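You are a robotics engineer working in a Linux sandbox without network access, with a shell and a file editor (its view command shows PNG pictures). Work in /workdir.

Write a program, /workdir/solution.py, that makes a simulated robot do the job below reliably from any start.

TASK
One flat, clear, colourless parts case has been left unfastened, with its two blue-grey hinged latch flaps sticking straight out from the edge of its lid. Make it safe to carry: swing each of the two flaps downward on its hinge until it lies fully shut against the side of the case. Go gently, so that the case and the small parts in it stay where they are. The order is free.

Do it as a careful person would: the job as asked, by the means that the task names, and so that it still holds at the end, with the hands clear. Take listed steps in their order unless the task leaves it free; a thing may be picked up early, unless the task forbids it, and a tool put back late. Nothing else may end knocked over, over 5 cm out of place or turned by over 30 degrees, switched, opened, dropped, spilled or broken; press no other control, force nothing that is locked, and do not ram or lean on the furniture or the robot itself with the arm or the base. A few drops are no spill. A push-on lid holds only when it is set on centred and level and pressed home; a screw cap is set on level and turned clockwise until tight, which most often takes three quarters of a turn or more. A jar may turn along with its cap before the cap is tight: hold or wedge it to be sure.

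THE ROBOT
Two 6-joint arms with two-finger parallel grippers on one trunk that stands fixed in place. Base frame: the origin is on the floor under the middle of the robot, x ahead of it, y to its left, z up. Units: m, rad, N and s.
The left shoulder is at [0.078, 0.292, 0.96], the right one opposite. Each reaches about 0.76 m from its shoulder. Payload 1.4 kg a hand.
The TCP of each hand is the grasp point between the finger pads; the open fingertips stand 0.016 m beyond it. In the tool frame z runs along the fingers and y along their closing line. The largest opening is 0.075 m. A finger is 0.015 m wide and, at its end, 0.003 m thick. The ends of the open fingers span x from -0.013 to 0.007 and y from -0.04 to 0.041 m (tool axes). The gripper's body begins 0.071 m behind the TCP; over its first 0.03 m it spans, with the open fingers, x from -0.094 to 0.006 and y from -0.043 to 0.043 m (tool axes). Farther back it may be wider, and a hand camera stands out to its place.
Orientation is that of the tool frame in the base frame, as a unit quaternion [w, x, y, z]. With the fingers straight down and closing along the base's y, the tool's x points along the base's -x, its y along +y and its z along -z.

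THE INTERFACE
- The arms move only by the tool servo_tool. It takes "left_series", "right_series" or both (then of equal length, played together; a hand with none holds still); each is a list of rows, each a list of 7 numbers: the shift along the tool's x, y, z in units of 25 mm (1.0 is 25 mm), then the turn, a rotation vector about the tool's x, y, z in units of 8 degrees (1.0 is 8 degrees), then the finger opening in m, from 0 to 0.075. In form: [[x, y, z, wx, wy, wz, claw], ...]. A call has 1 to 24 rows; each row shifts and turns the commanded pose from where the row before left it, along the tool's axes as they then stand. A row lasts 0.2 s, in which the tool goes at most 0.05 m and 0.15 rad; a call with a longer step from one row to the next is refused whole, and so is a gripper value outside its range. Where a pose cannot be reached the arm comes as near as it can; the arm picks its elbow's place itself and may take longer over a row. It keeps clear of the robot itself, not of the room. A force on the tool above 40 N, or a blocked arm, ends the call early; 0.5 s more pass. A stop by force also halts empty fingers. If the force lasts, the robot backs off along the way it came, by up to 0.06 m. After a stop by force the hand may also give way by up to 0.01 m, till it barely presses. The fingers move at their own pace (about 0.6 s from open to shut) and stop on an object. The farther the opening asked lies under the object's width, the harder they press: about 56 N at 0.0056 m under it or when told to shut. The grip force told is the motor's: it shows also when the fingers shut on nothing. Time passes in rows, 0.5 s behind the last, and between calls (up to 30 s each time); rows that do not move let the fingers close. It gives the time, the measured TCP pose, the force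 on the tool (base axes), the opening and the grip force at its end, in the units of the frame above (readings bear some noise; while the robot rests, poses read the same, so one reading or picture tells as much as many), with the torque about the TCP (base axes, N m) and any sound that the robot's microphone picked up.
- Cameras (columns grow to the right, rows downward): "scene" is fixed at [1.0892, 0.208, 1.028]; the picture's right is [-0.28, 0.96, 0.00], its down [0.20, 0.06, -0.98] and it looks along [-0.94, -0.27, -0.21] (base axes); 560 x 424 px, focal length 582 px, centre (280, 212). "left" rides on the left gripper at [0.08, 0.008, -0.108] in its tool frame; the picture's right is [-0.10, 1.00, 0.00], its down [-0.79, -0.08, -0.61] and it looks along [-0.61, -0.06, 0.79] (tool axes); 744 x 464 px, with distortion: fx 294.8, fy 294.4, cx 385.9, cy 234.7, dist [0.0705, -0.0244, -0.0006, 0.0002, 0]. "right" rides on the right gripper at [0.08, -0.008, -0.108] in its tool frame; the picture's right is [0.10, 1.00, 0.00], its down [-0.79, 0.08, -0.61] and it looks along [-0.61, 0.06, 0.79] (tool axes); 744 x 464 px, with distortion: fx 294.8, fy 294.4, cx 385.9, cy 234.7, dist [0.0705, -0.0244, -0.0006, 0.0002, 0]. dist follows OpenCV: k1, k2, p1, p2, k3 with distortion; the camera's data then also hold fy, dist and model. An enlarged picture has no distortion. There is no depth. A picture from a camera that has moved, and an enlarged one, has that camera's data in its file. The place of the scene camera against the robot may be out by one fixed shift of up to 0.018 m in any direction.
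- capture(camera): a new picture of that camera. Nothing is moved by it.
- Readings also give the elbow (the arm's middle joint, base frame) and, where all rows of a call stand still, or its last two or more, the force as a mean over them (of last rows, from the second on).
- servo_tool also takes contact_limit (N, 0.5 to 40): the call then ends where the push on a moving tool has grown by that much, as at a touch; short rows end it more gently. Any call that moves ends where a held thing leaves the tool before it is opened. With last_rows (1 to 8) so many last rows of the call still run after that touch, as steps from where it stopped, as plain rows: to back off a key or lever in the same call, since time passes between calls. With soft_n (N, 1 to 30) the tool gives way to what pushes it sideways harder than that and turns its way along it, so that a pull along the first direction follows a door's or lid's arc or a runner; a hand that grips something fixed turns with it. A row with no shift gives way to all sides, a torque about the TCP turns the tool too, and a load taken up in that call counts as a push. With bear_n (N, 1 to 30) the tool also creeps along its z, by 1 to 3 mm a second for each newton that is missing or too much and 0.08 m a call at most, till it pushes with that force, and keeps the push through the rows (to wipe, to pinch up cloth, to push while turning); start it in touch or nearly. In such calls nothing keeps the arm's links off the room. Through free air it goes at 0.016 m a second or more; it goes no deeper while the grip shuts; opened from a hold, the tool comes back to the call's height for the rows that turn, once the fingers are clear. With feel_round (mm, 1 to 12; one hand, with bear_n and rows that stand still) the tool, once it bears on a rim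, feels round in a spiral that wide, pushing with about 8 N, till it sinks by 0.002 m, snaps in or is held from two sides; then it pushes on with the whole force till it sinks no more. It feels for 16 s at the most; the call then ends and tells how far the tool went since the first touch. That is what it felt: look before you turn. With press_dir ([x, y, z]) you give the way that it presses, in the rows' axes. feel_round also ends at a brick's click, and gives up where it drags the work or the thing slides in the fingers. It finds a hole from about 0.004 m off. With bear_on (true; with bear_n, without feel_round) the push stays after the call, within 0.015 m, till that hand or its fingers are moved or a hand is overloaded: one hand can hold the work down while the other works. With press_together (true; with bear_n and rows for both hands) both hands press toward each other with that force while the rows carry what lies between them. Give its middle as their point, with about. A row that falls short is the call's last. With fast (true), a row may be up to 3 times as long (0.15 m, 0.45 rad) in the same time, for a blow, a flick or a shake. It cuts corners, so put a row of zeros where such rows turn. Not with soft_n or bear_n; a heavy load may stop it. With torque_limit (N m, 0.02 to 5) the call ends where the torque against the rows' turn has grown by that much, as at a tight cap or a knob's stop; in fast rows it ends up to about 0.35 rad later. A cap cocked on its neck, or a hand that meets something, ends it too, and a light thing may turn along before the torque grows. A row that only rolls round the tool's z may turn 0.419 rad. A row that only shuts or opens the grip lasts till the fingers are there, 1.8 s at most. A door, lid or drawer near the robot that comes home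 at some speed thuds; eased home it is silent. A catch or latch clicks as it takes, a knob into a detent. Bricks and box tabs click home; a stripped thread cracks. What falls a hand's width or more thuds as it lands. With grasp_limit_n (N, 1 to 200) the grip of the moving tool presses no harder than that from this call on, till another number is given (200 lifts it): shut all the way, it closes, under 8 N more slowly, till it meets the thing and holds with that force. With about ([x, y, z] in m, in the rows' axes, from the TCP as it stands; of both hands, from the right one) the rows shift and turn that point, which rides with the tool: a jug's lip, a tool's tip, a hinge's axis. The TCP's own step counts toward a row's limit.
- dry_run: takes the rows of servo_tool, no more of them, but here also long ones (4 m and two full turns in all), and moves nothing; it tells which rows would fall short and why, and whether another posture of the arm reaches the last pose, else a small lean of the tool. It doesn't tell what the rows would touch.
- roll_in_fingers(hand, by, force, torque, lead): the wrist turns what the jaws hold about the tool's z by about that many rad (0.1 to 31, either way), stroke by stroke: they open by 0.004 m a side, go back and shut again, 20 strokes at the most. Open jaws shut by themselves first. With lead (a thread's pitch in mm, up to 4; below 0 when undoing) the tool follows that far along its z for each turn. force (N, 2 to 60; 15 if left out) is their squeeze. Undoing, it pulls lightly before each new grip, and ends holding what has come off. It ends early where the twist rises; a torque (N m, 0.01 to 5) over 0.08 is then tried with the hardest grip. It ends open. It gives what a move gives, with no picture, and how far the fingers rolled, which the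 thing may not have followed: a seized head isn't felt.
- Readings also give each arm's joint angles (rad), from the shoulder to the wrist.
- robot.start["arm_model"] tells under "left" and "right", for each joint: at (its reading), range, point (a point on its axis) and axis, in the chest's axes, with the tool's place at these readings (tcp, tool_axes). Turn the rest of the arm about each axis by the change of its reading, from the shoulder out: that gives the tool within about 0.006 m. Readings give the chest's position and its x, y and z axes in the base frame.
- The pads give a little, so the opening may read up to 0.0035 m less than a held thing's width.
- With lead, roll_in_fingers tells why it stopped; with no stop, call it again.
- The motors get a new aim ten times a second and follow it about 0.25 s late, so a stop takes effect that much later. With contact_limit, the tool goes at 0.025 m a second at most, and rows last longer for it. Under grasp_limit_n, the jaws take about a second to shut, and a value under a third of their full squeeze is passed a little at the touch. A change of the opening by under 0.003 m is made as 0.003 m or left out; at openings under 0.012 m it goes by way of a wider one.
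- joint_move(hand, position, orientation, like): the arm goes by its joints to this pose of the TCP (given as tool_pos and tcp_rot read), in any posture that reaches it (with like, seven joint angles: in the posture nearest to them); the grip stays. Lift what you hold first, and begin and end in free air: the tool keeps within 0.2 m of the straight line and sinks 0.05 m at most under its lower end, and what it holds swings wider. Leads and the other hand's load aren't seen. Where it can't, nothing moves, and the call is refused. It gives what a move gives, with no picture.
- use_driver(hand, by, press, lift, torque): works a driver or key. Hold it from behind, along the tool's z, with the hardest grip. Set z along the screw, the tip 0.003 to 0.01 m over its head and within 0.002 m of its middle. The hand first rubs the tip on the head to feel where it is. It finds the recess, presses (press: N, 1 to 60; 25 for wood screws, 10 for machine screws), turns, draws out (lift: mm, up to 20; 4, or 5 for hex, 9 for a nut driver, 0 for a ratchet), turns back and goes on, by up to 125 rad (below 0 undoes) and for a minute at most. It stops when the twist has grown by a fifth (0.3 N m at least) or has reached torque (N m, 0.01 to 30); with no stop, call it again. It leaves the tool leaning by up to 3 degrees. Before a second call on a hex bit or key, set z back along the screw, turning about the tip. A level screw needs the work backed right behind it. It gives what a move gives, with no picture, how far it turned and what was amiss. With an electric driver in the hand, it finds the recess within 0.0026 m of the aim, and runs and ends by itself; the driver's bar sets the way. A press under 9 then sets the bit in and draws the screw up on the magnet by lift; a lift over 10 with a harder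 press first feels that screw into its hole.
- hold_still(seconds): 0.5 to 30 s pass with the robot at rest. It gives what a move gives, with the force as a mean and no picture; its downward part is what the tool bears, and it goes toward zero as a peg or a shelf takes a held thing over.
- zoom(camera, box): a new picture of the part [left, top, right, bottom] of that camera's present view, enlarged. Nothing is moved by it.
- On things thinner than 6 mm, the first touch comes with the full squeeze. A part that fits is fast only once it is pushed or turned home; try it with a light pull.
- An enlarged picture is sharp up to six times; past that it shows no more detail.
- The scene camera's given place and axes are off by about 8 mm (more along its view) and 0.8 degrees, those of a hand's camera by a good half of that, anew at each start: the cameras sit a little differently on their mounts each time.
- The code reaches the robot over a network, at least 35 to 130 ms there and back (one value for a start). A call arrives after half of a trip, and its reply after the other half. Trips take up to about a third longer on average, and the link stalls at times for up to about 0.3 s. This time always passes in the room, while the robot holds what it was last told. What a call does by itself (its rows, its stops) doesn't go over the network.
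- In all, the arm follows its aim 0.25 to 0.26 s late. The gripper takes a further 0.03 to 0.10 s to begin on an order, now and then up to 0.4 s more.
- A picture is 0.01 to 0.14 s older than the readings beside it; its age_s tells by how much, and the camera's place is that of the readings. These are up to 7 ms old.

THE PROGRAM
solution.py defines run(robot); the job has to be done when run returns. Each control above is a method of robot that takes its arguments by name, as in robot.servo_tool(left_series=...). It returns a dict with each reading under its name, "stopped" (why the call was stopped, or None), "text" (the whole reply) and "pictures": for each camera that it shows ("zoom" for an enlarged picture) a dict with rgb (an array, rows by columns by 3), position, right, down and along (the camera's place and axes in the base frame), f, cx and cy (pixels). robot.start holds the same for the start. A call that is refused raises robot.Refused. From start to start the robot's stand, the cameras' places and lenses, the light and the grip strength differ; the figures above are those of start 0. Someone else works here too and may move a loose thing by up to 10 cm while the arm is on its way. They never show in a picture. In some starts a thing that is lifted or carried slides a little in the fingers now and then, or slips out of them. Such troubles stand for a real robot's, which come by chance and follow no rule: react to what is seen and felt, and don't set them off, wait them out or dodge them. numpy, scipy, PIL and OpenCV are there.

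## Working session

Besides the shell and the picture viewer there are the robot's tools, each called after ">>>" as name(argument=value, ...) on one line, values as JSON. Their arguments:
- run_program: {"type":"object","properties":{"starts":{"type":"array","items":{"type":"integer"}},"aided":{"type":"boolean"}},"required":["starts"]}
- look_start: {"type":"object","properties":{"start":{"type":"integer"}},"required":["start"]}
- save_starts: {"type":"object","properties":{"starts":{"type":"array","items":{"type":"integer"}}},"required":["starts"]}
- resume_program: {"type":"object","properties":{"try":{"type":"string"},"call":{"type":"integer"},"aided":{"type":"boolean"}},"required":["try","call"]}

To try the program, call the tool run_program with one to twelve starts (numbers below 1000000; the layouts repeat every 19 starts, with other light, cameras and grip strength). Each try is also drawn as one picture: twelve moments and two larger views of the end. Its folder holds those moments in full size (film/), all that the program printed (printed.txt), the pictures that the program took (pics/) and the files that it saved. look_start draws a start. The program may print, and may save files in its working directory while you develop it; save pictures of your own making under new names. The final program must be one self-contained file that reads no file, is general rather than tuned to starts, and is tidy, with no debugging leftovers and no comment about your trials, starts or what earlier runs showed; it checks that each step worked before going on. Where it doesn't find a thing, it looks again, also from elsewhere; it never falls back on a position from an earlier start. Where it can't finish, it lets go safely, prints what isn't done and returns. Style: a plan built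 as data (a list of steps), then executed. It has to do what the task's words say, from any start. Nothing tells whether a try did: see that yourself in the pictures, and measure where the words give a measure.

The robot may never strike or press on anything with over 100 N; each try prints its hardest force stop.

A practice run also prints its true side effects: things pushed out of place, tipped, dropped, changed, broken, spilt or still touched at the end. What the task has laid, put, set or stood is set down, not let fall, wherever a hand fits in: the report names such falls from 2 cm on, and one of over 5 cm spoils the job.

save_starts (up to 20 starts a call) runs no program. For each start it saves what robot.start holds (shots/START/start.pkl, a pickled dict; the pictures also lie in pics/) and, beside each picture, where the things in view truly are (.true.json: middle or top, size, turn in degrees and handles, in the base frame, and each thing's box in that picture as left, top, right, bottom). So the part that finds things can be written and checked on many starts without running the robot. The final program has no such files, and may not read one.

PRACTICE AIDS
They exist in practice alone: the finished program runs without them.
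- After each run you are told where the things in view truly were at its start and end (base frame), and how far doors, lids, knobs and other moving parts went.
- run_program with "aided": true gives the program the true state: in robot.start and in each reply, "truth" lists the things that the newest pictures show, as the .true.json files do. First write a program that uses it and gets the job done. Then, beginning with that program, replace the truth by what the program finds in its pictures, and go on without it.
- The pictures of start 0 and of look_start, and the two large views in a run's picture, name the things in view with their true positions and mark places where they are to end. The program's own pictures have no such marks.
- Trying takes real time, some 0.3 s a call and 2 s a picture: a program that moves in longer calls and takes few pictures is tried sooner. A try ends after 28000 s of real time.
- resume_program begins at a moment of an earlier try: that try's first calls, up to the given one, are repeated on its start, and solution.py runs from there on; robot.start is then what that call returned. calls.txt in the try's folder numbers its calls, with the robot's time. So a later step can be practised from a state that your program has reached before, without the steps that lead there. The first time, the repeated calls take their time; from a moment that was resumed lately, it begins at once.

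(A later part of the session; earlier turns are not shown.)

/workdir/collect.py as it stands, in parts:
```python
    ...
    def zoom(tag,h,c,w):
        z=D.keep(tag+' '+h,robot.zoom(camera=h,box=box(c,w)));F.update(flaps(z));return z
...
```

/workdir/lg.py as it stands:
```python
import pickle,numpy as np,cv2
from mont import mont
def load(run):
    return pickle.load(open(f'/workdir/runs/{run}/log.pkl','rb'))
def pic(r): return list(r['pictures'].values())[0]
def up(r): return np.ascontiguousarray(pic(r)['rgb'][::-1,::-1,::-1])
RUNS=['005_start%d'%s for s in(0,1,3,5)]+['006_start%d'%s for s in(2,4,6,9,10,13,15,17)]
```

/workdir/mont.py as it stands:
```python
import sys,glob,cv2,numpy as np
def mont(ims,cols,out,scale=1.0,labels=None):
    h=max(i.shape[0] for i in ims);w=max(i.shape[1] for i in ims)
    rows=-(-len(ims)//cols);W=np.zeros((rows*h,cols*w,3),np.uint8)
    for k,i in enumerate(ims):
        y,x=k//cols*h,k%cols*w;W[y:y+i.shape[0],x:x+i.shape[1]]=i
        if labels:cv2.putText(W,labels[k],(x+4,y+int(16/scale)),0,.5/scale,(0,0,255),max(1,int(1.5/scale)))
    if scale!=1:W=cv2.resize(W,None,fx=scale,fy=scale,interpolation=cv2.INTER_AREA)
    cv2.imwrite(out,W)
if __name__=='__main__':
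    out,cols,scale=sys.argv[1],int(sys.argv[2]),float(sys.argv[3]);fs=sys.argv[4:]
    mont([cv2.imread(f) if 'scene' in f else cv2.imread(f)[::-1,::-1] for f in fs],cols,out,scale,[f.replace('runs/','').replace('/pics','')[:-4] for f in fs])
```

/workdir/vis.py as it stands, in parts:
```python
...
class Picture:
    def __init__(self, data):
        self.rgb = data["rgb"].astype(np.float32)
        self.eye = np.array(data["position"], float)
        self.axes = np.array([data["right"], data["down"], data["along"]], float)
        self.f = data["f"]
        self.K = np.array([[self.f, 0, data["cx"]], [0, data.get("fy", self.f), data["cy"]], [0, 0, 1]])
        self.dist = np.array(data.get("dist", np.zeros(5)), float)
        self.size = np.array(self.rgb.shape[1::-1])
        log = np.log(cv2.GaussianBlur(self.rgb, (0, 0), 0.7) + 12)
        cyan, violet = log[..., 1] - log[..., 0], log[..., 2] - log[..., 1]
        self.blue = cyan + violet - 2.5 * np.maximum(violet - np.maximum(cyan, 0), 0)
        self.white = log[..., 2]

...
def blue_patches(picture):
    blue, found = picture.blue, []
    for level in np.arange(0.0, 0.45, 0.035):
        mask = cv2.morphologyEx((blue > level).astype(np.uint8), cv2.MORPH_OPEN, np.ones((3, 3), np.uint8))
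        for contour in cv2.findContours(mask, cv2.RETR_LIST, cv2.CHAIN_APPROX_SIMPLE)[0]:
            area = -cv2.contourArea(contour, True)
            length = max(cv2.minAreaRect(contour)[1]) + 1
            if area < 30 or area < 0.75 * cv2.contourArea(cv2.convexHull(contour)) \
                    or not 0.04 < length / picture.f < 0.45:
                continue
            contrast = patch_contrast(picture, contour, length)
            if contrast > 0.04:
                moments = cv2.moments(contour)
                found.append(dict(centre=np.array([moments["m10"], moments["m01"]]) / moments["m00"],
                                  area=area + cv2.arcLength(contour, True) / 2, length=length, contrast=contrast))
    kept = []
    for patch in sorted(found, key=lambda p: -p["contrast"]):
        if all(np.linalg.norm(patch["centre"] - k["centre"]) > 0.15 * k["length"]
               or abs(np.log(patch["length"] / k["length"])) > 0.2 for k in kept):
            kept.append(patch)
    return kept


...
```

View /workdir/pics/m.png

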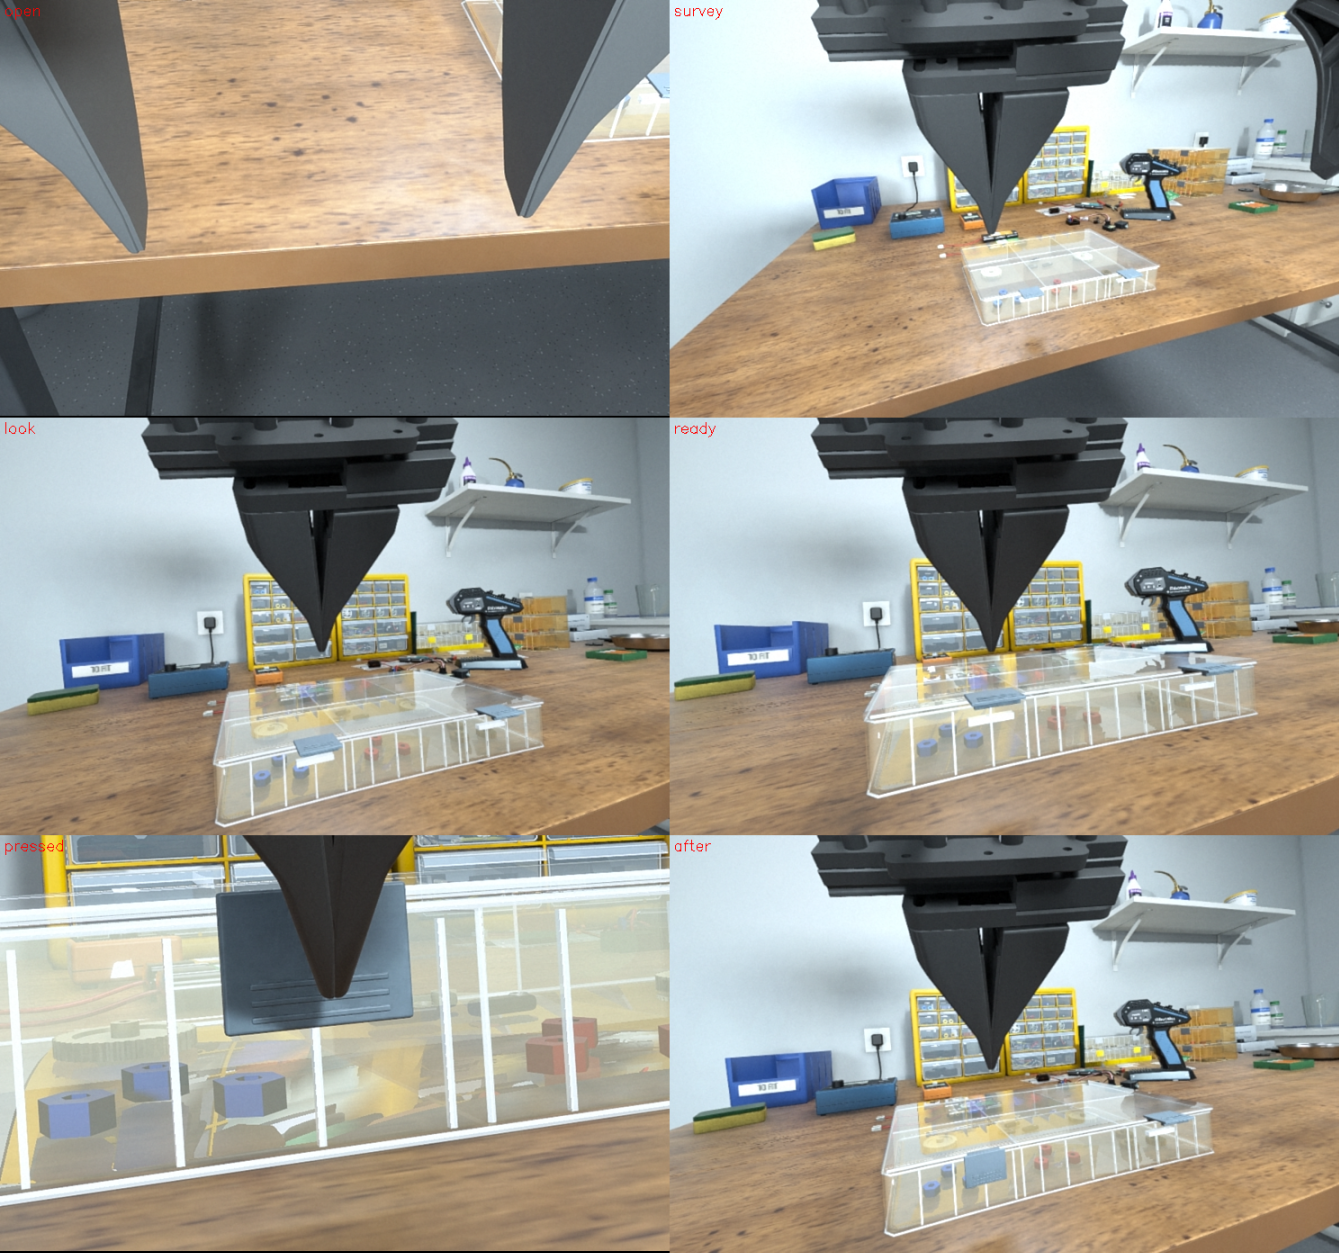

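```bash
cd /workdir && cat > final.py <<'EOF'
"""Swings the two latch flaps of a clear parts case shut with the closed fingertips.

A hand camera finds the case by fitting a model of its front: two blue flaps, white ribs and a foot line.
Each flap is stroked down and inward in small steps until its catch clicks, and is then looked at again.

Case axes: origin on the hinge line midway between the flaps, x into the case, y to the left, z up.
A flap's angle is 0 when it is shut and 90 degrees when it sticks straight out.
Lengths are in m and angles in rad, but for the tool's lean, yaw and roll, which are in degrees.
"""
import itertools

import cv2
import numpy as np
from scipy.ndimage import map_coordinates
from scipy.optimize import least_squares
from scipy.spatial.transform import Rotation

# The case. A shut flap is a plate, a catch and a knuckle, each as (x from, x to, half width, z from, z to).
LEFT, RIGHT = FLAPS = (0, 1)
FLAP_Y = (0.0805, -0.0805)
FLAP_BOXES = [(-0.0046, -0.0032, 0.0148, -0.0202, 0.0016),
              (-0.0032, -0.0001, 0.0124, -0.0162, -0.0146),
              (-0.0032, 0.0005, 0.0121, -0.0009, 0.0011)]
RIB_X, RIB_PITCH = 0.0029, 0.0228
FOOT_X, FOOT_Z = 0.0017, -0.0414
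SHUT_ANGLE = np.radians(8)

# The search for it.
WORK_SPACE = np.array([[0.45, -0.45, 0.68], [0.92, 0.45, 0.88]])
TILT_SPREAD = np.radians(4)
TRIAL_ANGLES = np.radians([90, 45, 0])
LEAST_SUPPORT = np.array([0.6, 0.6, 0.7])

# The fingers, in tool axes: the edge of their ends that faces the camera, and the edge that leads in a stroke.
NEAR_EDGE = np.array([0.006, 0.0, 0.016])
NOSE = np.array([-0.007, 0.0, 0.016])
END_HALF_GAP = 0.0012
OPEN, CLOSED = 0.075, 0.0
FINGERTIP_BOX = [246, 127, 526, 301]

# Poses of the left hand as (x, y, z, lean, yaw); those of the right hand are their mirror images.
PARKED = (0.42, 0.24, 0.98, 25, 0)
FINGERTIP_VIEWS = [(0.50, 0.27, 0.92, 20, 0), (0.52, 0.29, 0.91, 24, 0), (0.54, 0.25, 0.93, 14, 0),
                   (0.50, 0.32, 0.89, 28, 5), (0.56, 0.20, 0.92, 10, -5)]
SURVEY_VIEWS = [(0.50, 0.13, 0.98, 38, -10), (0.50, 0.10, 0.93, 42, -5),
                (0.44, 0.18, 0.96, 30, -20), (0.56, 0.14, 0.95, 40, 0)]

# The stroke. Postures are (lean, roll): a flatter hand reaches farther, and rolls its camera off the table.
POSTURES = [(52, 0), (57, 25), (63, 45)]
INWARD_YAW = 12
# Spots are places of the nose as (out from the hinge, above the hinge).
LOOK_SPOTS = [(0.042, 0.085), (0.060, 0.105), (0.030, 0.115)]
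READY_SPOTS = [(0.011, 0.045), (0.020, 0.058), (0.036, 0.072)]
DOWN_SPOTS = [(0.011, 0.001 * up) for up in (40, 34, 28, 23, 19, 15, 11, 7, 3, -1, -4, -7, -9)]
PRESS_HEIGHT, PRESS_STEP, PRESS_END, PRESS_MORE = -0.0105, 0.0012, 0.0035, 0.0024
AWAY_SPOT = (0.030, 0.015)
MOST_STROKES, MOST_ROUNDS = 4, 10
STEER_GAIN, MOST_LEAD, BLOCKED_LAG = 0.6, 0.018, 0.011


def turn(vector):
    return Rotation.from_rotvec(vector).as_matrix()


def tool_axes(lean, yaw, roll=0):
    """Fingers leaning ahead from straight down, turned about the vertical and rolled about their length."""
    lean, yaw, roll = np.radians([lean, yaw, roll])
    return turn([0, 0, yaw]) @ turn([0, np.pi - lean, 0]) @ turn([0, 0, roll])


def slopes(function, point, step):
    base = np.array(function(point))
    return np.array([(np.array(function(point + d)) - base) / step for d in np.eye(len(point)) * step]).T


def box_corners(box):
    x0, x1, half, z0, z1 = box
    return np.array(list(itertools.product((x0, x1), (-half, half), (z0, z1))))


FLAP_SOLIDS = [box_corners(box) for box in FLAP_BOXES]
FLAP_CORNERS = np.vstack(FLAP_SOLIDS[:2])
FLAP_MIDDLE = FLAP_SOLIDS[0].mean(0)


class Picture:
    """A camera picture with its geometry, and maps of how blue and how white each pixel is."""

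    def __init__(self, data):
        self.rgb = data["rgb"].astype(np.float32)
        self.size = np.array(self.rgb.shape[1::-1])
        self.eye = np.array(data["position"], float)
        self.axes = np.array([data["right"], data["down"], data["along"]], float)
        self.f = data["f"]
        self.lens = np.array([[self.f, 0, data["cx"]], [0, data.get("fy", self.f), data["cy"]], [0, 0, 1]])
        self.dist = np.array(data.get("dist", np.zeros(5)), float)
        log = np.log(cv2.GaussianBlur(self.rgb, (0, 0), 0.7) + 12)
        cyan, violet = log[..., 1] - log[..., 0], log[..., 2] - log[..., 1]
        self.blue = cyan + violet - 2.5 * np.maximum(violet - np.maximum(cyan, 0), 0)
        self.white = log[..., 2]

    def pixels(self, points):
        local = (np.atleast_2d(points) - self.eye) @ self.axes.T
        xy = local[:, :2] / np.maximum(local[:, 2:], 0.02)
        r2 = np.minimum((xy ** 2).sum(1, keepdims=True), 2.5)
        xy = xy * (1 + self.dist[0] * r2 + self.dist[1] * r2 ** 2)
        return xy * self.lens.diagonal()[:2] + self.lens[:2, 2] - 0.5

    def hull(self, points):
        return cv2.convexHull(self.pixels(points).astype(np.float32))

    def ray(self, pixel):
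        xy = cv2.undistortPoints(np.array([[pixel]], float) + 0.5, self.lens, self.dist)[0, 0]
        return np.append(xy, 1) @ self.axes

    def holds(self, pixels):
        return np.all((pixels > 2) & (pixels < self.size - 3), axis=-1)


class Case:
    """A pose of the case. Its state is the origin, the tilt about x and y, the yaw and the two flap angles."""

    def __init__(self, state):
        self.state = np.array(state, float)
        self.origin, self.tilt, self.yaw, self.angles = self.state[:3], self.state[3:5], self.state[5], self.state[6:]
        self.axes = turn([*self.tilt, 0]) @ turn([0, 0, self.yaw])

    def place(self, points, flap=None):
        """Points of the case, or of one of its flaps, in the base frame."""
        points = np.asarray(points, float)
        if flap is not None:
            points = points @ turn([0, self.angles[flap], 0]).T + [0, FLAP_Y[flap], 0]
        return points @ self.axes.T + self.origin

    def spot(self, flap, out, up):
        return self.place([-out, FLAP_Y[flap], up])

    def tilted(self, tilt, pivot):
        """The same case, swung about a pivot until it has the given tilt."""
        swing = turn([*tilt, 0]) @ turn([*self.tilt, 0]).T
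        return Case([*(pivot + swing @ (self.origin - pivot)), *tilt, self.yaw, *self.angles])


# First guesses of the case's pose, from pairs of blue patches.

def patch_contrast(picture, contour, length):
    """How much bluer a patch is than the ring around it."""
    pad = max(3, int(0.12 * length))
    x, y, width, height = cv2.boundingRect(contour)
    x0, y0 = max(x - pad, 0), max(y - pad, 0)
    window = picture.blue[y0:y + height + pad, x0:x + width + pad]
    inside = cv2.fillPoly(np.zeros(window.shape, np.uint8), [contour - [x0, y0]], 1) > 0
    gap = cv2.distanceTransform((~inside).astype(np.uint8), cv2.DIST_L2, 3)
    ring = (gap > 1) & (gap <= pad)
    if inside.sum() < 10 or ring.sum() < 10:
        return 0.0
    return float(np.percentile(window[inside], 30) - np.percentile(window[ring], 70))


def blue_patches(picture):
    """The compact blue patches of a picture, clearest first."""
    found, kept = [], []
    for level in np.arange(0.0, 0.45, 0.035):
        mask = cv2.morphologyEx((picture.blue > level).astype(np.uint8), cv2.MORPH_OPEN, np.ones((3, 3), np.uint8))
        for contour in cv2.findContours(mask, cv2.RETR_LIST, cv2.CHAIN_APPROX_SIMPLE)[0]:
            area = -cv2.contourArea(contour, True)
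            length = max(cv2.minAreaRect(contour)[1]) + 1
            if area < max(30, 0.75 * cv2.contourArea(cv2.convexHull(contour))) or not 0.04 < length / picture.f < 0.45:
                continue
            contrast = patch_contrast(picture, contour, length)
            if contrast > 0.04:
                moments = cv2.moments(contour)
                found.append(dict(centre=np.array([moments["m10"], moments["m01"]]) / moments["m00"],
                                  area=area + cv2.arcLength(contour, True) / 2, length=length, contrast=contrast))
    for patch in sorted(found, key=lambda p: -p["contrast"]):
        if all(np.linalg.norm(patch["centre"] - other["centre"]) > 0.15 * other["length"]
               or abs(np.log(patch["length"] / other["length"])) > 0.2 for other in kept):
            kept.append(patch)
    return kept


def flap_candidates(picture, patches, angle):
    """The patches that could be a flap at that angle, each with the place that its size implies."""
    corners = (FLAP_CORNERS - FLAP_MIDDLE) @ turn([0, angle, 0]).T
    candidates = []
    for patch in patches:
        sight = picture.ray(patch["centre"]) * picture.f * 0.035 / patch["length"]
        hull = picture.hull(picture.eye + sight + corners)
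        scale = max(cv2.minAreaRect(hull)[1]) / patch["length"]
        point = picture.eye + scale * sight
        fullness = patch["area"] * scale ** 2 / (cv2.contourArea(hull) + 1)
        if np.all(point > WORK_SPACE[0]) and np.all(point < WORK_SPACE[1]) and 0.55 < fullness < 1.9:
            candidates.append(dict(patch, point=point, angle=angle))
    return candidates[:8]


def case_from_pair(picture, pair):
    """The pose that best explains two candidates as the left and the right flap, and its misfit."""
    angles = [patch["angle"] for patch in pair]
    left, right = (patch["point"] for patch in pair)
    guess = [*(left + right) / 2, 0, 0, np.arctan2(right[0] - left[0], left[1] - right[1])]

    def misfit(pose):
        case, errors = Case([*pose, *angles]), list(pose[3:5] / TILT_SPREAD)
        for flap, patch in enumerate(pair):
            hull = picture.hull(case.place(FLAP_CORNERS, flap))
            centre = picture.pixels(case.place(FLAP_MIDDLE, flap))[0]
            errors += [*((centre - patch["centre"]) / (0.03 * patch["length"])),
                       np.log((cv2.contourArea(hull) + 1) / patch["area"]) / 0.15,
                       np.log((max(cv2.minAreaRect(hull)[1]) + 1) / patch["length"]) / 0.08]
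        return errors

    fit = least_squares(misfit, guess, jac=lambda pose: slopes(misfit, pose, 3e-4),
                        x_scale=[0.01] * 3 + [0.05] * 3, max_nfev=15)
    return Case([*fit.x, *angles]), fit.cost


def guess_cases(picture, expected):
    """Yields poses worth refining: the expected one, then those that pairs of blue patches suggest."""
    if expected is not None:
        yield expected
    patches = blue_patches(picture)
    candidates = [c for angle in TRIAL_ANGLES for c in flap_candidates(picture, patches, angle)]
    guesses = []
    for left, right in itertools.permutations(candidates, 2):
        across = left["point"] - right["point"]
        if across[1] > 0.07 and 0.1 < np.linalg.norm(across) < 0.25 and abs(across[2]) < 0.07:
            guesses.append(case_from_pair(picture, (left, right)))
    yield from (case for case, cost in sorted(guesses, key=lambda guess: guess[1])[:12] if cost < 25)


# The exact pose, from the flaps' outlines and the white lines on the case's front.

def outline_samples(picture, case, flap):
    """Points on a flap's outline as the camera sees it, and their outward normals in the picture."""
    shadows = [picture.pixels(case.place(solid, flap)).astype(np.float32) for solid in FLAP_SOLIDS]
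    hulls = [cv2.convexHull(shadow) for shadow in shadows]
    points, normals = [], []
    for solid, pixels, hull in zip(FLAP_SOLIDS, shadows, hulls):
        order = cv2.convexHull(pixels, returnPoints=False)[:, 0]
        for a, b in zip(order, np.roll(order, -1)):
            count = int(np.linalg.norm(solid[a] - solid[b]) / 0.002)
            edge = pixels[b] - pixels[a]
            if count < 4 or np.linalg.norm(edge) < 4:
                continue
            normal = np.array([edge[1], -edge[0]]) / np.linalg.norm(edge)
            normal *= np.sign(normal @ (pixels[a] - pixels.mean(0)))
            for share in np.linspace(0.1, 0.9, count):
                pixel = (pixels[a] + share * edge).tolist()
                if all(cv2.pointPolygonTest(other, pixel, False) < 0 for other in hulls if other is not hull):
                    points.append(solid[a] + share * (solid[b] - solid[a]))
                    normals.append(normal)
    return np.reshape(points, (-1, 3)), np.reshape(normals, (-1, 2))


def line_samples(picture, case):
    """Points on the ribs and the foot line that no flap or keeper hides, and their normals in the picture."""
    ribs = [(RIB_X, RIB_PITCH * (k + 0.5), z) for k in range(-6, 6) for z in np.linspace(-0.037, -0.01, 7)]
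    foot = [(FOOT_X, y, FOOT_Z) for y in np.linspace(-0.135, 0.135, 40)]
    points = np.array(ribs + foot)
    ways = np.array([(0, 0, 1)] * len(ribs) + [(0, 1, 0)] * len(foot))
    pixels = picture.pixels(case.place(points))
    along = picture.pixels(case.place(points + 0.001 * ways)) - pixels
    normals = along[:, ::-1] * [1, -1] / (np.linalg.norm(along, axis=1, keepdims=True) + 1e-9)
    hulls = [picture.hull(case.place(FLAP_CORNERS, flap)) for flap in FLAPS]
    free = np.array([all(cv2.pointPolygonTest(hull, pixel, True) < -3 for hull in hulls) for pixel in pixels.tolist()])
    free &= (abs(abs(points[:, 1]) - FLAP_Y[LEFT]) >= 0.016) | (points[:, 2] <= -0.022)
    return points[free], normals[free]


class Edges:
    """Where the picture shows a flap's outline, or with no flap the white lines, within reach (mm) of a pose."""

    def __init__(self, picture, case, flap, reach):
        points, normals = line_samples(picture, case) if flap is None else outline_samples(picture, case, flap)
        placed = case.place(points, flap)
        pixels = picture.pixels(placed)
        per_mm = 0.001 * picture.f / np.maximum((placed - picture.eye) @ picture.axes[2], 0.05)[:, None]
        steps = np.linspace(-1, 1, 41)
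        offsets = steps * np.maximum(reach * per_mm, 2)
        image = picture.white if flap is None else picture.blue
        width = np.maximum(1.1 * per_mm, 2) if flap is None else np.maximum(0.3 * per_mm, 1)

        def at(shift):
            spots = pixels[:, None] + (offsets + shift * width)[..., None] * normals[:, None]
            tangents = normals[:, None, ::-1] * [1, -1]
            return np.mean([map_coordinates(image, np.moveaxis((spots + s * tangents)[..., ::-1], -1, 0),
                                            order=1, mode="nearest") for s in (-1.5, 0, 1.5)], axis=0)

        before, after = at(-1), at(1)
        if flap is None:
            response = (at(-0.3) + at(0) + at(0.3)) / 3 - 0.25 * (before + after) - 0.5 * np.maximum(before, after)
        else:
            response = 0.5 * (np.minimum(before, at(-2)) + before) - after
        rows, best = np.arange(len(points)), np.argmax(response * (1 - 0.3 * steps ** 2), axis=1)
        seen = picture.holds(pixels)
        good = seen & (response[rows, best] > 0.03) & (best > 0) & (best < len(steps) - 1)
        self.picture, self.flap, self.seen = picture, flap, seen.sum()
        self.points, self.normals = points[good], normals[good]
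        self.found = (pixels + offsets[rows, best][:, None] * normals)[good]
        self.tolerance = np.maximum(0.15 * per_mm[good, 0], 0.5)

    def gaps(self, case):
        pixels = self.picture.pixels(case.place(self.points, self.flap))
        return ((pixels - self.found) * self.normals).sum(1) / self.tolerance

    def support(self, case):
        """The share of the points in view that lie on what the picture shows."""
        return (abs(self.gaps(case)) < 2).sum() / max(self.seen, 20)


def refine(picture, case):
    """Draws a guess onto the picture; gives the pose and the support of the two flaps and of the lines."""
    first_angles, everything = case.angles, (*FLAPS, None)
    for reach, parts, angle_spread in [(4, FLAPS, 0.15), (3, FLAPS, 0.15), (4, everything, 1),
                                       (3, everything, 1), (1.5, everything, 1), (1, everything, 1)]:
        edges = [Edges(picture, case, part, reach) for part in parts]

        def misfit(state):
            trial = Case(state)
            gaps = np.concatenate([edge.gaps(trial) for edge in edges]) / reach
            return np.concatenate([np.sign(gaps) * np.sqrt(np.log1p(gaps ** 2)),
                                   trial.tilt / TILT_SPREAD, (trial.angles - first_angles) / angle_spread])

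        case = Case(least_squares(misfit, case.state, jac=lambda state: slopes(misfit, state, 1e-6),
                                  x_scale=[0.01] * 3 + [0.1] * 5, max_nfev=12).x)
    return case, np.array([edge.support(case) for edge in edges])


def find_case(picture, expected=None):
    """The best supported pose of the case in a picture, or None."""
    best, best_score = None, 0
    for guess in guess_cases(picture, expected):
        case, support = refine(picture, guess)
        if np.all(support > LEAST_SUPPORT) and support.sum() > best_score:
            best, best_score = case, support.sum()
            if support.min() > 0.85:
                break
    return best


# The fingertips as the hand's own camera sees them.

def finger_end(picture, point, sideways):
    """The pixel of the dark finger's end that lies near a point, or None."""
    centre, aside = picture.pixels([point, point + 0.001 * sideways])
    across = aside - centre
    ahead = np.array([across[1], -across[0]])
    grid = np.arange(-18, 18.01, 0.2)
    spots = centre + grid[None, :, None] * across + grid[:, None, None] * ahead
    red = map_coordinates(picture.rgb[..., 0], [spots[..., 1], spots[..., 0]], order=1, mode="nearest")
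    red = cv2.GaussianBlur(red, (0, 0), 1).astype(np.uint8)
    level = max(cv2.threshold(red, 0, 1, cv2.THRESH_OTSU)[0], 0.72 * np.median(red[-30:]))
    dark = cv2.morphologyEx((red <= level).astype(np.uint8), cv2.MORPH_OPEN, np.ones((7, 7), np.uint8))
    labels = cv2.connectedComponents(dark)[1]
    if not labels[0].any():
        return None
    finger = labels == np.bincount(labels[0][labels[0] > 0]).argmax()
    rows, columns = np.nonzero(finger)
    end = rows.max()
    if not 15 < end < len(grid) - 10 or finger[end - 5].sum() > 25 or finger[end - 15].sum() > 38:
        return None
    return centre + grid[end] * ahead + grid[columns[rows > end - 5]].mean() * across


def fingertip_shift(picture, arm):
    """How far, in tool axes, the camera sees the open fingertips from their nominal place, or None."""
    sideways = arm.axes[:, 1]
    span = (arm.opening + 2 * END_HALF_GAP) * sideways
    middle = arm.position + arm.axes @ NEAR_EDGE
    ends = [finger_end(picture, middle + side * span, sideways) for side in (-0.5, 0.5)]
    if any(end is None for end in ends):
        return None
    a, b = (picture.ray(end) for end in ends)
    depths = np.linalg.lstsq(np.column_stack([-a, b]), span, rcond=None)[0]
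    a, b = depths[0] * a, depths[1] * b
    shift = arm.axes.T @ (picture.eye + (a + b) / 2 - middle)
    return shift if np.linalg.norm(b - a - span) < 0.002 and np.linalg.norm(shift) < 0.025 else None


class Arm:
    """One arm: the pose it is told, the pose it reads, and what its camera has shown about their errors."""

    def __init__(self, robot, name, side):
        self.robot, self.name, self.side = robot, name, side
        self.fingertip_shift = np.zeros(3)
        self.measured = False
        self.tilt = np.zeros(2)
        self.read(robot.start)
        self.aim = self.position, self.axes

    def read(self, reply):
        self.position = np.array(reply[f"{self.name}_tool_pos"], float)
        self.axes = Rotation.from_quat(np.roll(reply[f"{self.name}_tcp_rot"], -1)).as_matrix()
        self.opening = reply[f"{self.name}_gripper_width"]
        self.clicked = "click" in str(reply.get("heard"))

    def nose(self):
        return self.position + self.axes @ (NOSE + self.fingertip_shift)

    def position_for(self, nose, axes):
        return nose - axes @ (NOSE + self.fingertip_shift)

    def series(self, position, axes, opening):
        """The rows of an even, straight move from the present aim."""
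        shift = self.aim[1].T @ (position - self.aim[0])
        swing = Rotation.from_matrix(self.aim[1].T @ axes).as_rotvec()
        count = int(np.clip(np.ceil(max(np.linalg.norm(shift) / 0.025, np.linalg.norm(swing) / 0.1)), 1, 24))
        shift, swing = shift / count, swing / count
        rows = [[*(turn(-k * swing) @ shift / 0.025), *(swing / np.radians(8)), opening] for k in range(count)]
        return {f"{self.name}_series": np.array(rows).tolist()}

    def reaches(self, position, axes):
        return "every row is in reach" in self.robot.dry_run(**self.series(position, axes, CLOSED))

    def move(self, position, axes, opening=CLOSED):
        """Tells whether the move went through; if not, the aim starts anew from where the arm is."""
        reply = self.robot.servo_tool(**self.series(position, axes, opening))
        self.read(reply)
        arrived = (not reply["stopped"] and "out of reach" not in reply["text"]
                   and np.linalg.norm(self.position - position) < 0.035)
        self.aim = (position, axes) if arrived else (self.position, self.axes)
        return arrived

    def move_to_view(self, view, opening=CLOSED):
        x, y, z, lean, yaw = view
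        pose = np.array([x, self.side * y, z]), tool_axes(lean, self.side * yaw)
        return self.move(*pose, opening) or self.move(*pose, opening)

    def measure_fingertips(self):
        """Looks at the open fingertips before changing backgrounds until two views agree."""
        shifts = []
        for view in FINGERTIP_VIEWS:
            self.move_to_view(view, OPEN)
            reply = self.robot.zoom(camera=self.name, box=FINGERTIP_BOX)
            shift = fingertip_shift(Picture(reply["pictures"]["zoom"]), self)
            if shift is None:
                continue
            alike = [other for other in shifts if np.linalg.norm(shift - other) < 0.002]
            if alike:
                self.fingertip_shift, self.measured = np.mean([shift, *alike], axis=0), True
                break
            shifts.append(shift)


class Job:
    """The steps of the plan. Each tells whether it worked."""

    def __init__(self, robot):
        self.robot = robot
        self.arms = [Arm(robot, "left", 1), Arm(robot, "right", -1)]
        self.working = None
        self.case = None

    def take(self, arm):
        """Makes room for an arm by parking the one that worked before it."""
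        if self.working not in (None, arm):
            self.working.move_to_view(PARKED)
        self.working = arm

    def observe(self):
        """Finds the case from where the working arm stands.

        The case lies level, so any tilt that it shows is an error of the arm's readings. It is kept with
        the arm, and the case is stored level, at its seen place relative to the fingertips.
        """
        arm = self.working
        picture = Picture(self.robot.capture(camera=arm.name)["pictures"][arm.name])
        seen = find_case(picture, self.case and self.case.tilted(arm.tilt, arm.nose()))
        if seen is not None:
            arm.tilt, self.case = seen.tilt, seen.tilted((0, 0), arm.nose())
        return seen is not None

    def stroke_axes(self, arm, flap, posture):
        side = np.sign(FLAP_Y[flap])
        return turn([*arm.tilt, 0]) @ self.case.axes @ tool_axes(posture[0], -side * INWARD_YAW, side * posture[1])

    def choose_posture(self, flap):
        """Takes an arm that reaches the end of the stroke, with room to spare if it can, and gives its posture."""
        hinge = self.case.spot(flap, 0, 0)
        arms = sorted((arm for arm in self.arms if arm.measured), key=lambda arm: -arm.side * hinge[1])
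        for spare, posture, arm in itertools.product((0.012, 0), POSTURES, arms):
            axes = self.stroke_axes(arm, flap, posture)
            if arm.reaches(arm.position_for(self.case.spot(flap, PRESS_END - spare, -0.02), axes), axes):
                self.take(arm)
                return posture
        return None

    def hover(self, flap, posture, spots, tolerance):
        """Looks at a flap from the first spot that shows it; tells whether it lies where it was expected."""
        arm, expected = self.working, self.case.spot(flap, 0, 0)
        for spot in spots:
            axes = self.stroke_axes(arm, flap, posture)
            if arm.move(arm.position_for(self.case.spot(flap, *spot), axes), axes) and self.observe():
                return np.linalg.norm(self.case.spot(flap, 0, 0) - expected) < tolerance
        self.survey()
        return False

    def stroke(self, flap, end):
        """Leads the nose down past the hinge and then inward, up to the click, a block or the given end.

        The soft joints trail their aim, so the aim leads the wanted spot by an amount that each step corrects.
        """
        arm = self.working
        position, axes = arm.aim
        lead = position - arm.position_for(arm.nose(), axes)
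        inward = np.arange(DOWN_SPOTS[-1][0] - PRESS_STEP, end, -PRESS_STEP)
        for spot in DOWN_SPOTS + [(out, PRESS_HEIGHT) for out in inward]:
            wanted = self.case.spot(flap, *spot)
            moved = arm.move(arm.position_for(wanted + lead, axes), axes)
            lag = wanted - arm.nose()
            if not moved or arm.clicked or np.linalg.norm(lag) > BLOCKED_LAG:
                break
            lead = np.clip(lead + STEER_GAIN * lag, -MOST_LEAD, MOST_LEAD)
        out, up = AWAY_SPOT
        arm.move(arm.position_for(self.case.spot(flap, out, up + max(spot[1], 0)), axes), axes)

    def is_shut(self, flap):
        return self.case.angles[flap] < SHUT_ANGLE

    def measure_fingertips(self):
        for arm in self.arms:
            self.take(arm)
            arm.measure_fingertips()
        return any(arm.measured for arm in self.arms)

    def survey(self):
        for view in SURVEY_VIEWS:
            for arm in sorted(self.arms, key=lambda arm: arm is not self.working):
                self.take(arm)
                if arm.move_to_view(view) and self.observe():
                    return True
        self.case = None
        return False

    def shut_flap(self, flap):
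        strokes = 0
        for _ in range(MOST_ROUNDS):
            posture = self.case and self.choose_posture(flap)
            if posture is None:
                break
            if not self.hover(flap, posture, LOOK_SPOTS, 0.03):
                continue
            if self.is_shut(flap) or strokes == MOST_STROKES:
                return self.is_shut(flap)
            if self.choose_posture(flap) == posture and self.hover(flap, posture, READY_SPOTS, 0.012):
                self.stroke(flap, PRESS_END - strokes * PRESS_MORE)
                strokes += 1
        return False

    def check_flaps(self):
        return self.survey() and all(self.is_shut(flap) or self.shut_flap(flap) for flap in FLAPS)

    def park(self):
        return all([arm.move_to_view(PARKED) for arm in sorted(self.arms, key=lambda arm: arm is not self.working)])


def build_plan(job):
    """Steps as (what, action, its arguments, whether the later steps depend on it)."""
    return [("measure the fingertips", job.measure_fingertips, (), True),
            ("find the case", job.survey, (), True),
            ("shut the left flap", job.shut_flap, (LEFT,), False),
            ("shut the right flap", job.shut_flap, (RIGHT,), False),
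            ("check that both flaps are shut", job.check_flaps, (), False)]


def attempt(robot, what, action, arguments=()):
    try:
        worked = action(*arguments)
    except robot.Refused as refusal:
        print(f"Refused: {refusal}")
        worked = False
    if not worked:
        print(f"Not done: {what}")
    return worked


def run(robot):
    job = Job(robot)
    plan = build_plan(job)
    for number, (what, action, arguments, needed) in enumerate(plan):
        if not attempt(robot, what, action, arguments) and needed:
            print("Also not done: " + ", ".join(step[0] for step in plan[number + 1:]))
            break
    attempt(robot, "take the hands clear", job.park)
EOF
cat > wrap.py <<'EOF'
import sys;sys.path.insert(0,'/workdir')
import pickle,numpy as np,final,time
class Spy:
    def __init__(s,robot):
        s._r=robot;s.start=robot.start;s.Refused=robot.Refused;s.log=[('start',{},robot.start)]
    def __getattr__(s,n):
        f=getattr(s._r,n)
        def g(**k):
            r=f(**k);s.log.append((n,k,r));return r
        return g
def spy_run(robot,patch=None):
    S=Spy(robot)
    def note(cls,name):
        f=getattr(cls,name)
        def g(self,*a):
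            S.log.append(('>'+name,a if name!='take' else (),None));t=time.process_time();r=f(self,*a)
            arm=getattr(self,'working',self)
            S.log.append(('<'+name,dict(ret=r,arm=arm.name,shift=arm.fingertip_shift,tilt=arm.tilt,case=getattr(self,'case',None) and self.case.state,cpu=time.process_time()-t),None));return r
        setattr(cls,name,g)
    for n in('observe','stroke','choose_posture','hover','survey','shut_flap','check_flaps'):note(final.Job,n)
    note(final.Arm,'measure_fingertips')
    if patch:patch(final,S)
    try:final.run(S)
    finally:pickle.dump(S.log,open('log.pkl','wb'))
EOF
cat > solution.py <<'EOF'
import sys;sys.path.insert(0,'/workdir')
from wrap import spy_run
def run(robot):
    spy_run(robot)
EOF
cat > t4.py <<'EOF'
from lg import *
from final import *
import time,final
from multiprocessing import Pool
np.set_printoptions(precision=1,suppress=True,linewidth=170)
def truth(r): return {t['name'].split()[-2]:t for t in r['truth'] if 'latch' in t['name']}
def one(n):
    L=dict(load(n));line=n[4:];T=[]
    for h in('left','right'):
        for tag in('survey','look','ready','after'):
            r=L[tag+' '+h];P=Picture(pic(r));F=truth(r)
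            ang=np.array([F[g]['now'] if g in F else 90 for g in('left','right')])
            t=time.process_time();c=find_case(P);T.append(time.process_time()-t)
            line+=f' {tag[:2]}{h[0]}:'+('NONE' if c is None else '%d,%d'%tuple(np.round(np.degrees(c.angles)-ang)))
    return line+' t %.1f %.1f'%(np.mean(T),max(T))
if __name__=='__main__':
    import devlib
    print(abs(tool_axes(52,-12,25)-devlib.ori(52,-12,25)).max())
    with Pool(4) as p:print('\n'.join(p.map(one,RUNS)))
EOF
nproc; OMP_NUM_THREADS=1 OPENBLAS_NUM_THREADS=1 python3 t4.py
```

```text
2
1.1102230246251565e-16
start0 sul:0,0 lol:1,1 rel:0,0 afl:-2,0 sur:1,1 lor:0,1 rer:1,0 afr:1,-2 t 0.8 1.2
start1 sul:0,0 lol:0,0 rel:NONE afl:NONE sur:0,0 lor:1,1 rer:1,1 afr:1,-1 t 1.4 2.7
start3 sul:-1,-1 lol:0,0 rel:0,0 afl:-1,0 sur:0,-1 lor:0,1 rer:1,1 afr:1,-1 t 0.7 1.2
start5 sul:0,0 lol:1,-1 rel:0,-1 afl:-2,0 sur:0,-1 lor:0,1 rer:0,0 afr:0,-1 t 0.9 1.4
start2 sul:1,0 lol:1,-1 rel:-1,-1 afl:-1,0 sur:0,0 lor:0,1 rer:1,0 afr:NONE t 1.2 2.2
start4 sul:0,0 lol:1,0 rel:0,0 afl:-2,0 sur:0,0 lor:0,1 rer:1,0 afr:0,-2 t 1.0 1.5
start6 sul:-1,-1 lol:1,0 rel:NONE afl:-2,0 sur:-1,1 lor:0,1 rer:0,1 afr:0,-2 t 0.8 2.2
start9 sul:0,-1 lol:1,0 rel:NONE afl:-2,0 sur:1,0 lor:0,1 rer:1,0 afr:0,-2 t 0.8 2.2
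start10 sul:0,-1 lol:0,-1 rel:NONE afl:-2,0 sur:-2,-3 lor:0,1 rer:1,0 afr:0,-1 t 1.0 2.0
start13 sul:-1,-1 lol:0,0 rel:-1,-1 afl:-1,-1 sur:-2,-1 lor:0,2 rer:1,0 afr:0,-2 t 0.6 1.4
start15 sul:-1,-1 lol:1,0 rel:-1,-1 afl:-2,0 sur:1,-1 lor:2,-2 rer:1,0 afr:1,0 t 0.9 1.2
start17 sul:1,-1 lol:1,0 rel:0,0 afl:-1,0 sur:2,-1 lor:0,2 rer:0,1 afr:1,-1 t 1.0 1.4
```

```bash
cd /workdir && cat > t5.py <<'EOF'
from t4 import *
def draw(P,case,z=1):
    im=cv2.resize(P.rgb[...,::-1].astype(np.uint8),None,fx=z,fy=z,interpolation=cv2.INTER_CUBIC)
    if case is not None:
        for part in(0,1,None):
            pts=(line_samples(P,case) if part is None else outline_samples(P,case,part))[0]
            for p in P.pixels(case.place(pts,part)):
                if abs(p).max()<5000:cv2.circle(im,tuple(np.round((p+.5)*z-.5).astype(int)),1,(0,0,255),-1)
    return np.ascontiguousarray(im[::-1,::-1])
if __name__=='__main__':
  ims=[]
  for n,tag in[('005_start1','ready left'),('005_start1','after left'),('006_start2','after right'),('006_start6','ready left'),('006_start9','ready left'),('006_start10','ready left')]:
    r=dict(load(n))[tag];P=Picture(pic(r));F=truth(r)
    print(n,tag,[F[g]['now'] for g in('left','right')])
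    best=None
    for g in guess_cases(P,None):
        c,s=refine(P,g);print('   ',np.degrees(g.angles),np.degrees(c.state[3:]),c.origin*1e3,s*100)
        if best is None or s.sum()>best[1]:best=c,s.sum()
    ims.append(draw(P,best and best[0],2)[520:928,400:1400])
  mont(ims,2,'pics/m.png',.8)
EOF
OMP_NUM_THREADS=1 python3 t5.py
```

```text
005_start1 ready left [90.0, 90.0]
    [ 0. 90.] [ -2.7  -2.9 -61.6  -8.   74.6] [726.7  15.8 832.3] [83.  20.  19.5]
    [45. 90.] [  0.   -0.6 -48.6  53.6  87.8] [655.4  44.  813.1] [52.2 59.6 13.9]
    [ 0. 90.] [  1.1  -1.7 -62.2  -2.   97. ] [730.3  14.4 830.8] [83.3 29.5 15.9]
    [45. 90.] [-5.6 -2.7 -9.5 58.2 99. ] [696.7 -15.2 821.4] [68.8 28.3 27.1]
    [90. 90.] [ 0.9  1.1 49.1 83.9 88.3] [616.4  40.7 826.3] [27.9 39.5 12.9]
    [45. 90.] [ 1.6 -2.8 -5.4 62.4 81.2] [685.1  20.2 829.3] [95.7 34.1 22. ]
    [45. 45.] [ 2.5 -5.6 -4.  61.8 37.3] [702.2 -56.4 826.7] [76.6 26.7 28.9]
    [45.  0.] [ 0.2  0.4 46.4 58.8 26. ] [721.7 113.4 809.5] [40.4 79.2 18.3]
    [45. 90.] [-3.2 10.1 -4.6 51.8 73.4] [680.1  20.9 821.9] [84.8 31.8 19.5]
    [ 0. 90.] [ 8.7 -1.4 36.5  2.8 84.5] [741.8 -38.5 825.3] [62.5 40.7 24.6]
    [45. 90.] [-7.3 -2.5  3.1 50.3 86.5] [ 745.2 -108.6  840.3] [63.8 36.7 26.7]
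    [ 0. 90.] [-0.9 -0.5 11.9 10.8 93.1] [825.3 -27.1 808.5] [87.5 40.  27.8]
005_start1 after left [33.9, 90.0]
    [0. 0.] [-1.6  2.9 39.5 -2.7 -5.3] [666.3 130.3 866.4] [77.1 59.6 13.7]
    [45. 90.] [  2.6   0.7 -44.5  52.8  91. ] [636.3  37.6 839.3] [34.8 78.7 12.1]
    [ 0. 90.] [  3.1  -0.1 -11.7  29.9 101. ] [763.7 -28.4 849.8] [87.5 14.  24.6]
    [45. 90.] [-5.6 -2.4 -8.1 60.5 87.8] [688.5 -61.4 865.1] [75.  22.2 23.9]
    [45. 90.] [-4.3  6.6  5.9 45.4 83.6] [ 727.6 -106.5  861.1] [78.3 40.8 30.2]
    [90. 45.] [-2.7 -2.6 36.4 79.3 58.3] [638.1  90.  853. ] [36.2 48.9 15.9]
    [45.  0.] [  5.7  -4.2  37.1  12.2 -40.8] [665.9 129.2 864. ] [72.9 69.6 16.5]
    [90.  0.] [-6.4  0.7 37.9 72.3  4.2] [634.8  90.  855. ] [29.8 37.5 16.3]
    [ 0. 90.] [ -4.6  -1.9 -11.7  17.5  80.6] [ 827.8 -133.8  854.9] [66.7 14.  32.5]
    [ 0. 90.] [ -5.5   2.7  -8.3 -25.8  67.3] [ 785.1 -149.3  861.9] [78.7 57.8 28.4]
    [ 0. 90.] [ 2.8  5.3 37.8 -4.7 52.3] [712.8 -31.7 856.2] [68.8 50.8 17.7]
    [ 0. 90.] [-11.4  -1.   -0.5 -19.4  89. ] [ 755.7 -126.9  850.1] [63.8 42.6 21.4]
006_start2 after right [0.0, 33.1]
    [90. 45.] [ 0.3  3.4 36.8 76.3 60.2] [ 661.  -164.5  849. ] [40.4 63.  17.2]
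    [45. 90.] [-1.5 -1.  28.5 54.8 90.4] [ 774.2 -226.3  846.9] [52.1 34.7 18.1]
    [45. 45.] [ 1.   3.7  9.4 60.2 50.9] [ 725.6 -239.8  844. ] [87.2 20.9 23.8]
    [45. 45.] [ 2.3  0.4 38.7 26.6 62.8] [ 657.3 -164.8  864.3] [60.4 68.8 20.7]
    [45. 90.] [  4.7  -1.4 -30.3  56.9  84.6] [ 704.1 -197.9  835.8] [47.8 59.6 13. ]
    [90. 45.] [-1.5 -3.2 39.8 92.9 61. ] [ 658.2 -166.4  856.8] [38.3 42.6 16.7]
    [45. 45.] [ 6.8  2.9 36.5 32.4 66.1] [ 656.3 -164.7  856.3] [54.2 75.  14.7]
    [45. 90.] [-3.7 -1.8 44.6 54.1 87.1] [ 787.8 -178.   850.1] [41.3 44.2 21.6]
    [ 0. 45.] [  3.4  -3.1  11.  -50.9  52.1] [ 723.9 -241.3  846.5] [84.8 25.6 25.5]
    [90. 45.] [  2.8  -2.7 -52.8  90.4  54.1] [ 763.1 -263.2  851. ] [47.8 37.5 32.6]
    [90. 90.] [ 7.3  3.5 21.4 91.9 83.3] [ 626.6 -188.5  842.3] [72.3 64.3 15.3]
    [ 0. 90.] [-4.2 -4.6 -0.2  3.7 91.3] [ 825.7 -228.3  843.5] [79.2 28.6 20.5]
006_start6 ready left [90.0, 90.0]
    [90. 90.] [-4.  -0.8 48.4 77.  89.8] [662.9 -12.7 842.1] [32.8 51.2  7.7]
    [90. 90.] [-6.3  3.3 83.1 84.4 82.9] [717.6  36.2 809.8] [59.3 53.1  2.8]
    [45. 45.] [ 4.  -3.5 -6.7 53.3 39.5] [ 740.4 -118.   851.2] [72.3 37.8 24.3]
    [45. 45.] [ 1.9 -4.8 22.3 60.2 40.1] [762.  -28.5 840.7] [61.7 70.2 13.5]
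    [45. 45.] [-9.2 -0.5 21.6 50.8 43.5] [736.8  30.7 846.4] [37.5 45.7  7.8]
    [45. 90.] [ -2.3   6.5  -6.9  43.8 104.2] [721.2 -39.2 845. ] [79.2 45.7 13.6]
    [45. 45.] [-7.5  0.1 17.9 43.5 35.5] [768.  -31.2 851.7] [52.1 64.4 11.6]
    [45. 45.] [-1.3  0.8 16.8 49.6 39.3] [769.2 -32.6 859.5] [63.8 65.2 16.8]
    [45. 90.] [ 2.7  2.7 -4.8 53.4 83. ] [723.4 -39.7 852.7] [93.5 37.  16.1]
    [90. 45.] [-1.6 -2.3 21.9 88.5 51.1] [643.2 -34.1 840.5] [48.9 36.2  8.8]
    [ 0. 90.] [-2.2  7.  -7.4 43.5 76.2] [720.9 -39.2 844.8] [77.1 22.7 12.7]
    [45. 45.] [ 7.3 -5.6 24.4 68.9 35.5] [751.9 -25.  848.3] [51.1 57.4 42.9]
006_start9 ready left [90.0, 90.0]
    [ 0. 90.] [ -1.    2.1 -55.6   2.2  85.5] [732.4  -0.1 842.6] [97.8 18.2 22.1]
    [45. 90.] [  3.7  -8.4 -33.5  52.8  97.2] [653.5  25.9 824.7] [45.8 46.5  9.5]
    [45. 90.] [-2.8 -1.9 31.  25.8 86.9] [817.6 -10.2 842.2] [78.3 50.  26.1]
    [45. 45.] [ 4.  -0.7 -5.3 47.4 42.6] [706.5 -63.6 848.2] [79.2 41.3 25.2]
    [45. 45.] [-8.8 -2.5 18.  46.1 49.8] [705.9  91.6 841. ] [50.  54.3 15.5]
    [45. 90.] [ 4.  -4.5 30.  48.6 67.9] [778.2 -70.3 854. ] [70.2 46.4 38.9]
    [0. 0.] [ -8.8  -5.5  23.1 -15.4  -8.6] [834.2 -24.9 854.1] [68.1 55.3 23.2]
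    [45. 90.] [ 11.7  -6.1 -44.   43.4  84.9] [643.5  34.6 835. ] [34.8 48.9 11.3]
    [90. 45.] [-2.1 -2.2 24.6 88.1 52.3] [595.5  24.8 837.9] [45.7 38.6 11.6]
    [45. 45.] [-5.4 -6.7 24.5 56.8 45.3] [723.7  29.1 846.2] [60.4 56.5 18.2]
    [45. 90.] [ 4.1  0.  -9.3 67.4 86. ] [619.5  63.6 822.4] [57.4 29.5 11.9]
    [45. 45.] [-1.1 -2.1 22.4 54.2 41.4] [725.5  28.  854.5] [72.3 70.2 23. ]
006_start10 ready left [90.0, 90.0]
    [45. 90.] [ -0.6  -2.7 -26.7  59.7  76.2] [712.5 -34.3 828.8] [56.2 58.7 17.1]
    [45. 45.] [-2.9 -3.  16.7 54.5 44. ] [789.8 -30.7 851.6] [68.8 71.1 28.1]
    [45. 45.] [-2.2 -0.8 19.7 56.7 37.7] [782.1 -30.1 832.3] [64.6 73.9 15.2]
    [45. 45.] [ 4.4 -2.5 14.3 54.2 36.5] [792.4 -33.1 841.5] [60.4 66.7 17.5]
    [45. 90.] [  5.5  -3.3 -35.6  48.2  74.7] [719.4 -29.7 837.6] [45.8 36.2 10.3]
    [45. 45.] [  1.5  -0.3 -20.7  41.1  44.2] [ 777.9 -133.6  851.8] [70.8 40.  24.1]
    [90. 45.] [-4.8 -0.1  4.7 91.7 50.2] [724.5 -96.  841.1] [74.4 44.7 21.9]
    [45. 90.] [-5.6 -7.2 35.5 57.3 89.2] [781.8 -14.5 842.6] [43.5 57.4 15.5]
    [45. 45.] [-8.9 -4.  25.3 53.1 37.7] [781.8 -27.  843.4] [43.8 54.3 23.4]
    [90. 90.] [ -3.8  -9.1 -76.5  90.8  93.5] [ 749.  -100.3  819.3] [66.7 48.8 12.8]
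    [45. 90.] [-1.3 -6.6 -6.6 64.1 98.5] [736.9 -38.  846.6] [91.3 24.4 22.9]
    [45.  0.] [-4.9  2.2 18.7 44.5 27.1] [810.2 -31.  852.8] [81.2 84.4 14.2]
```

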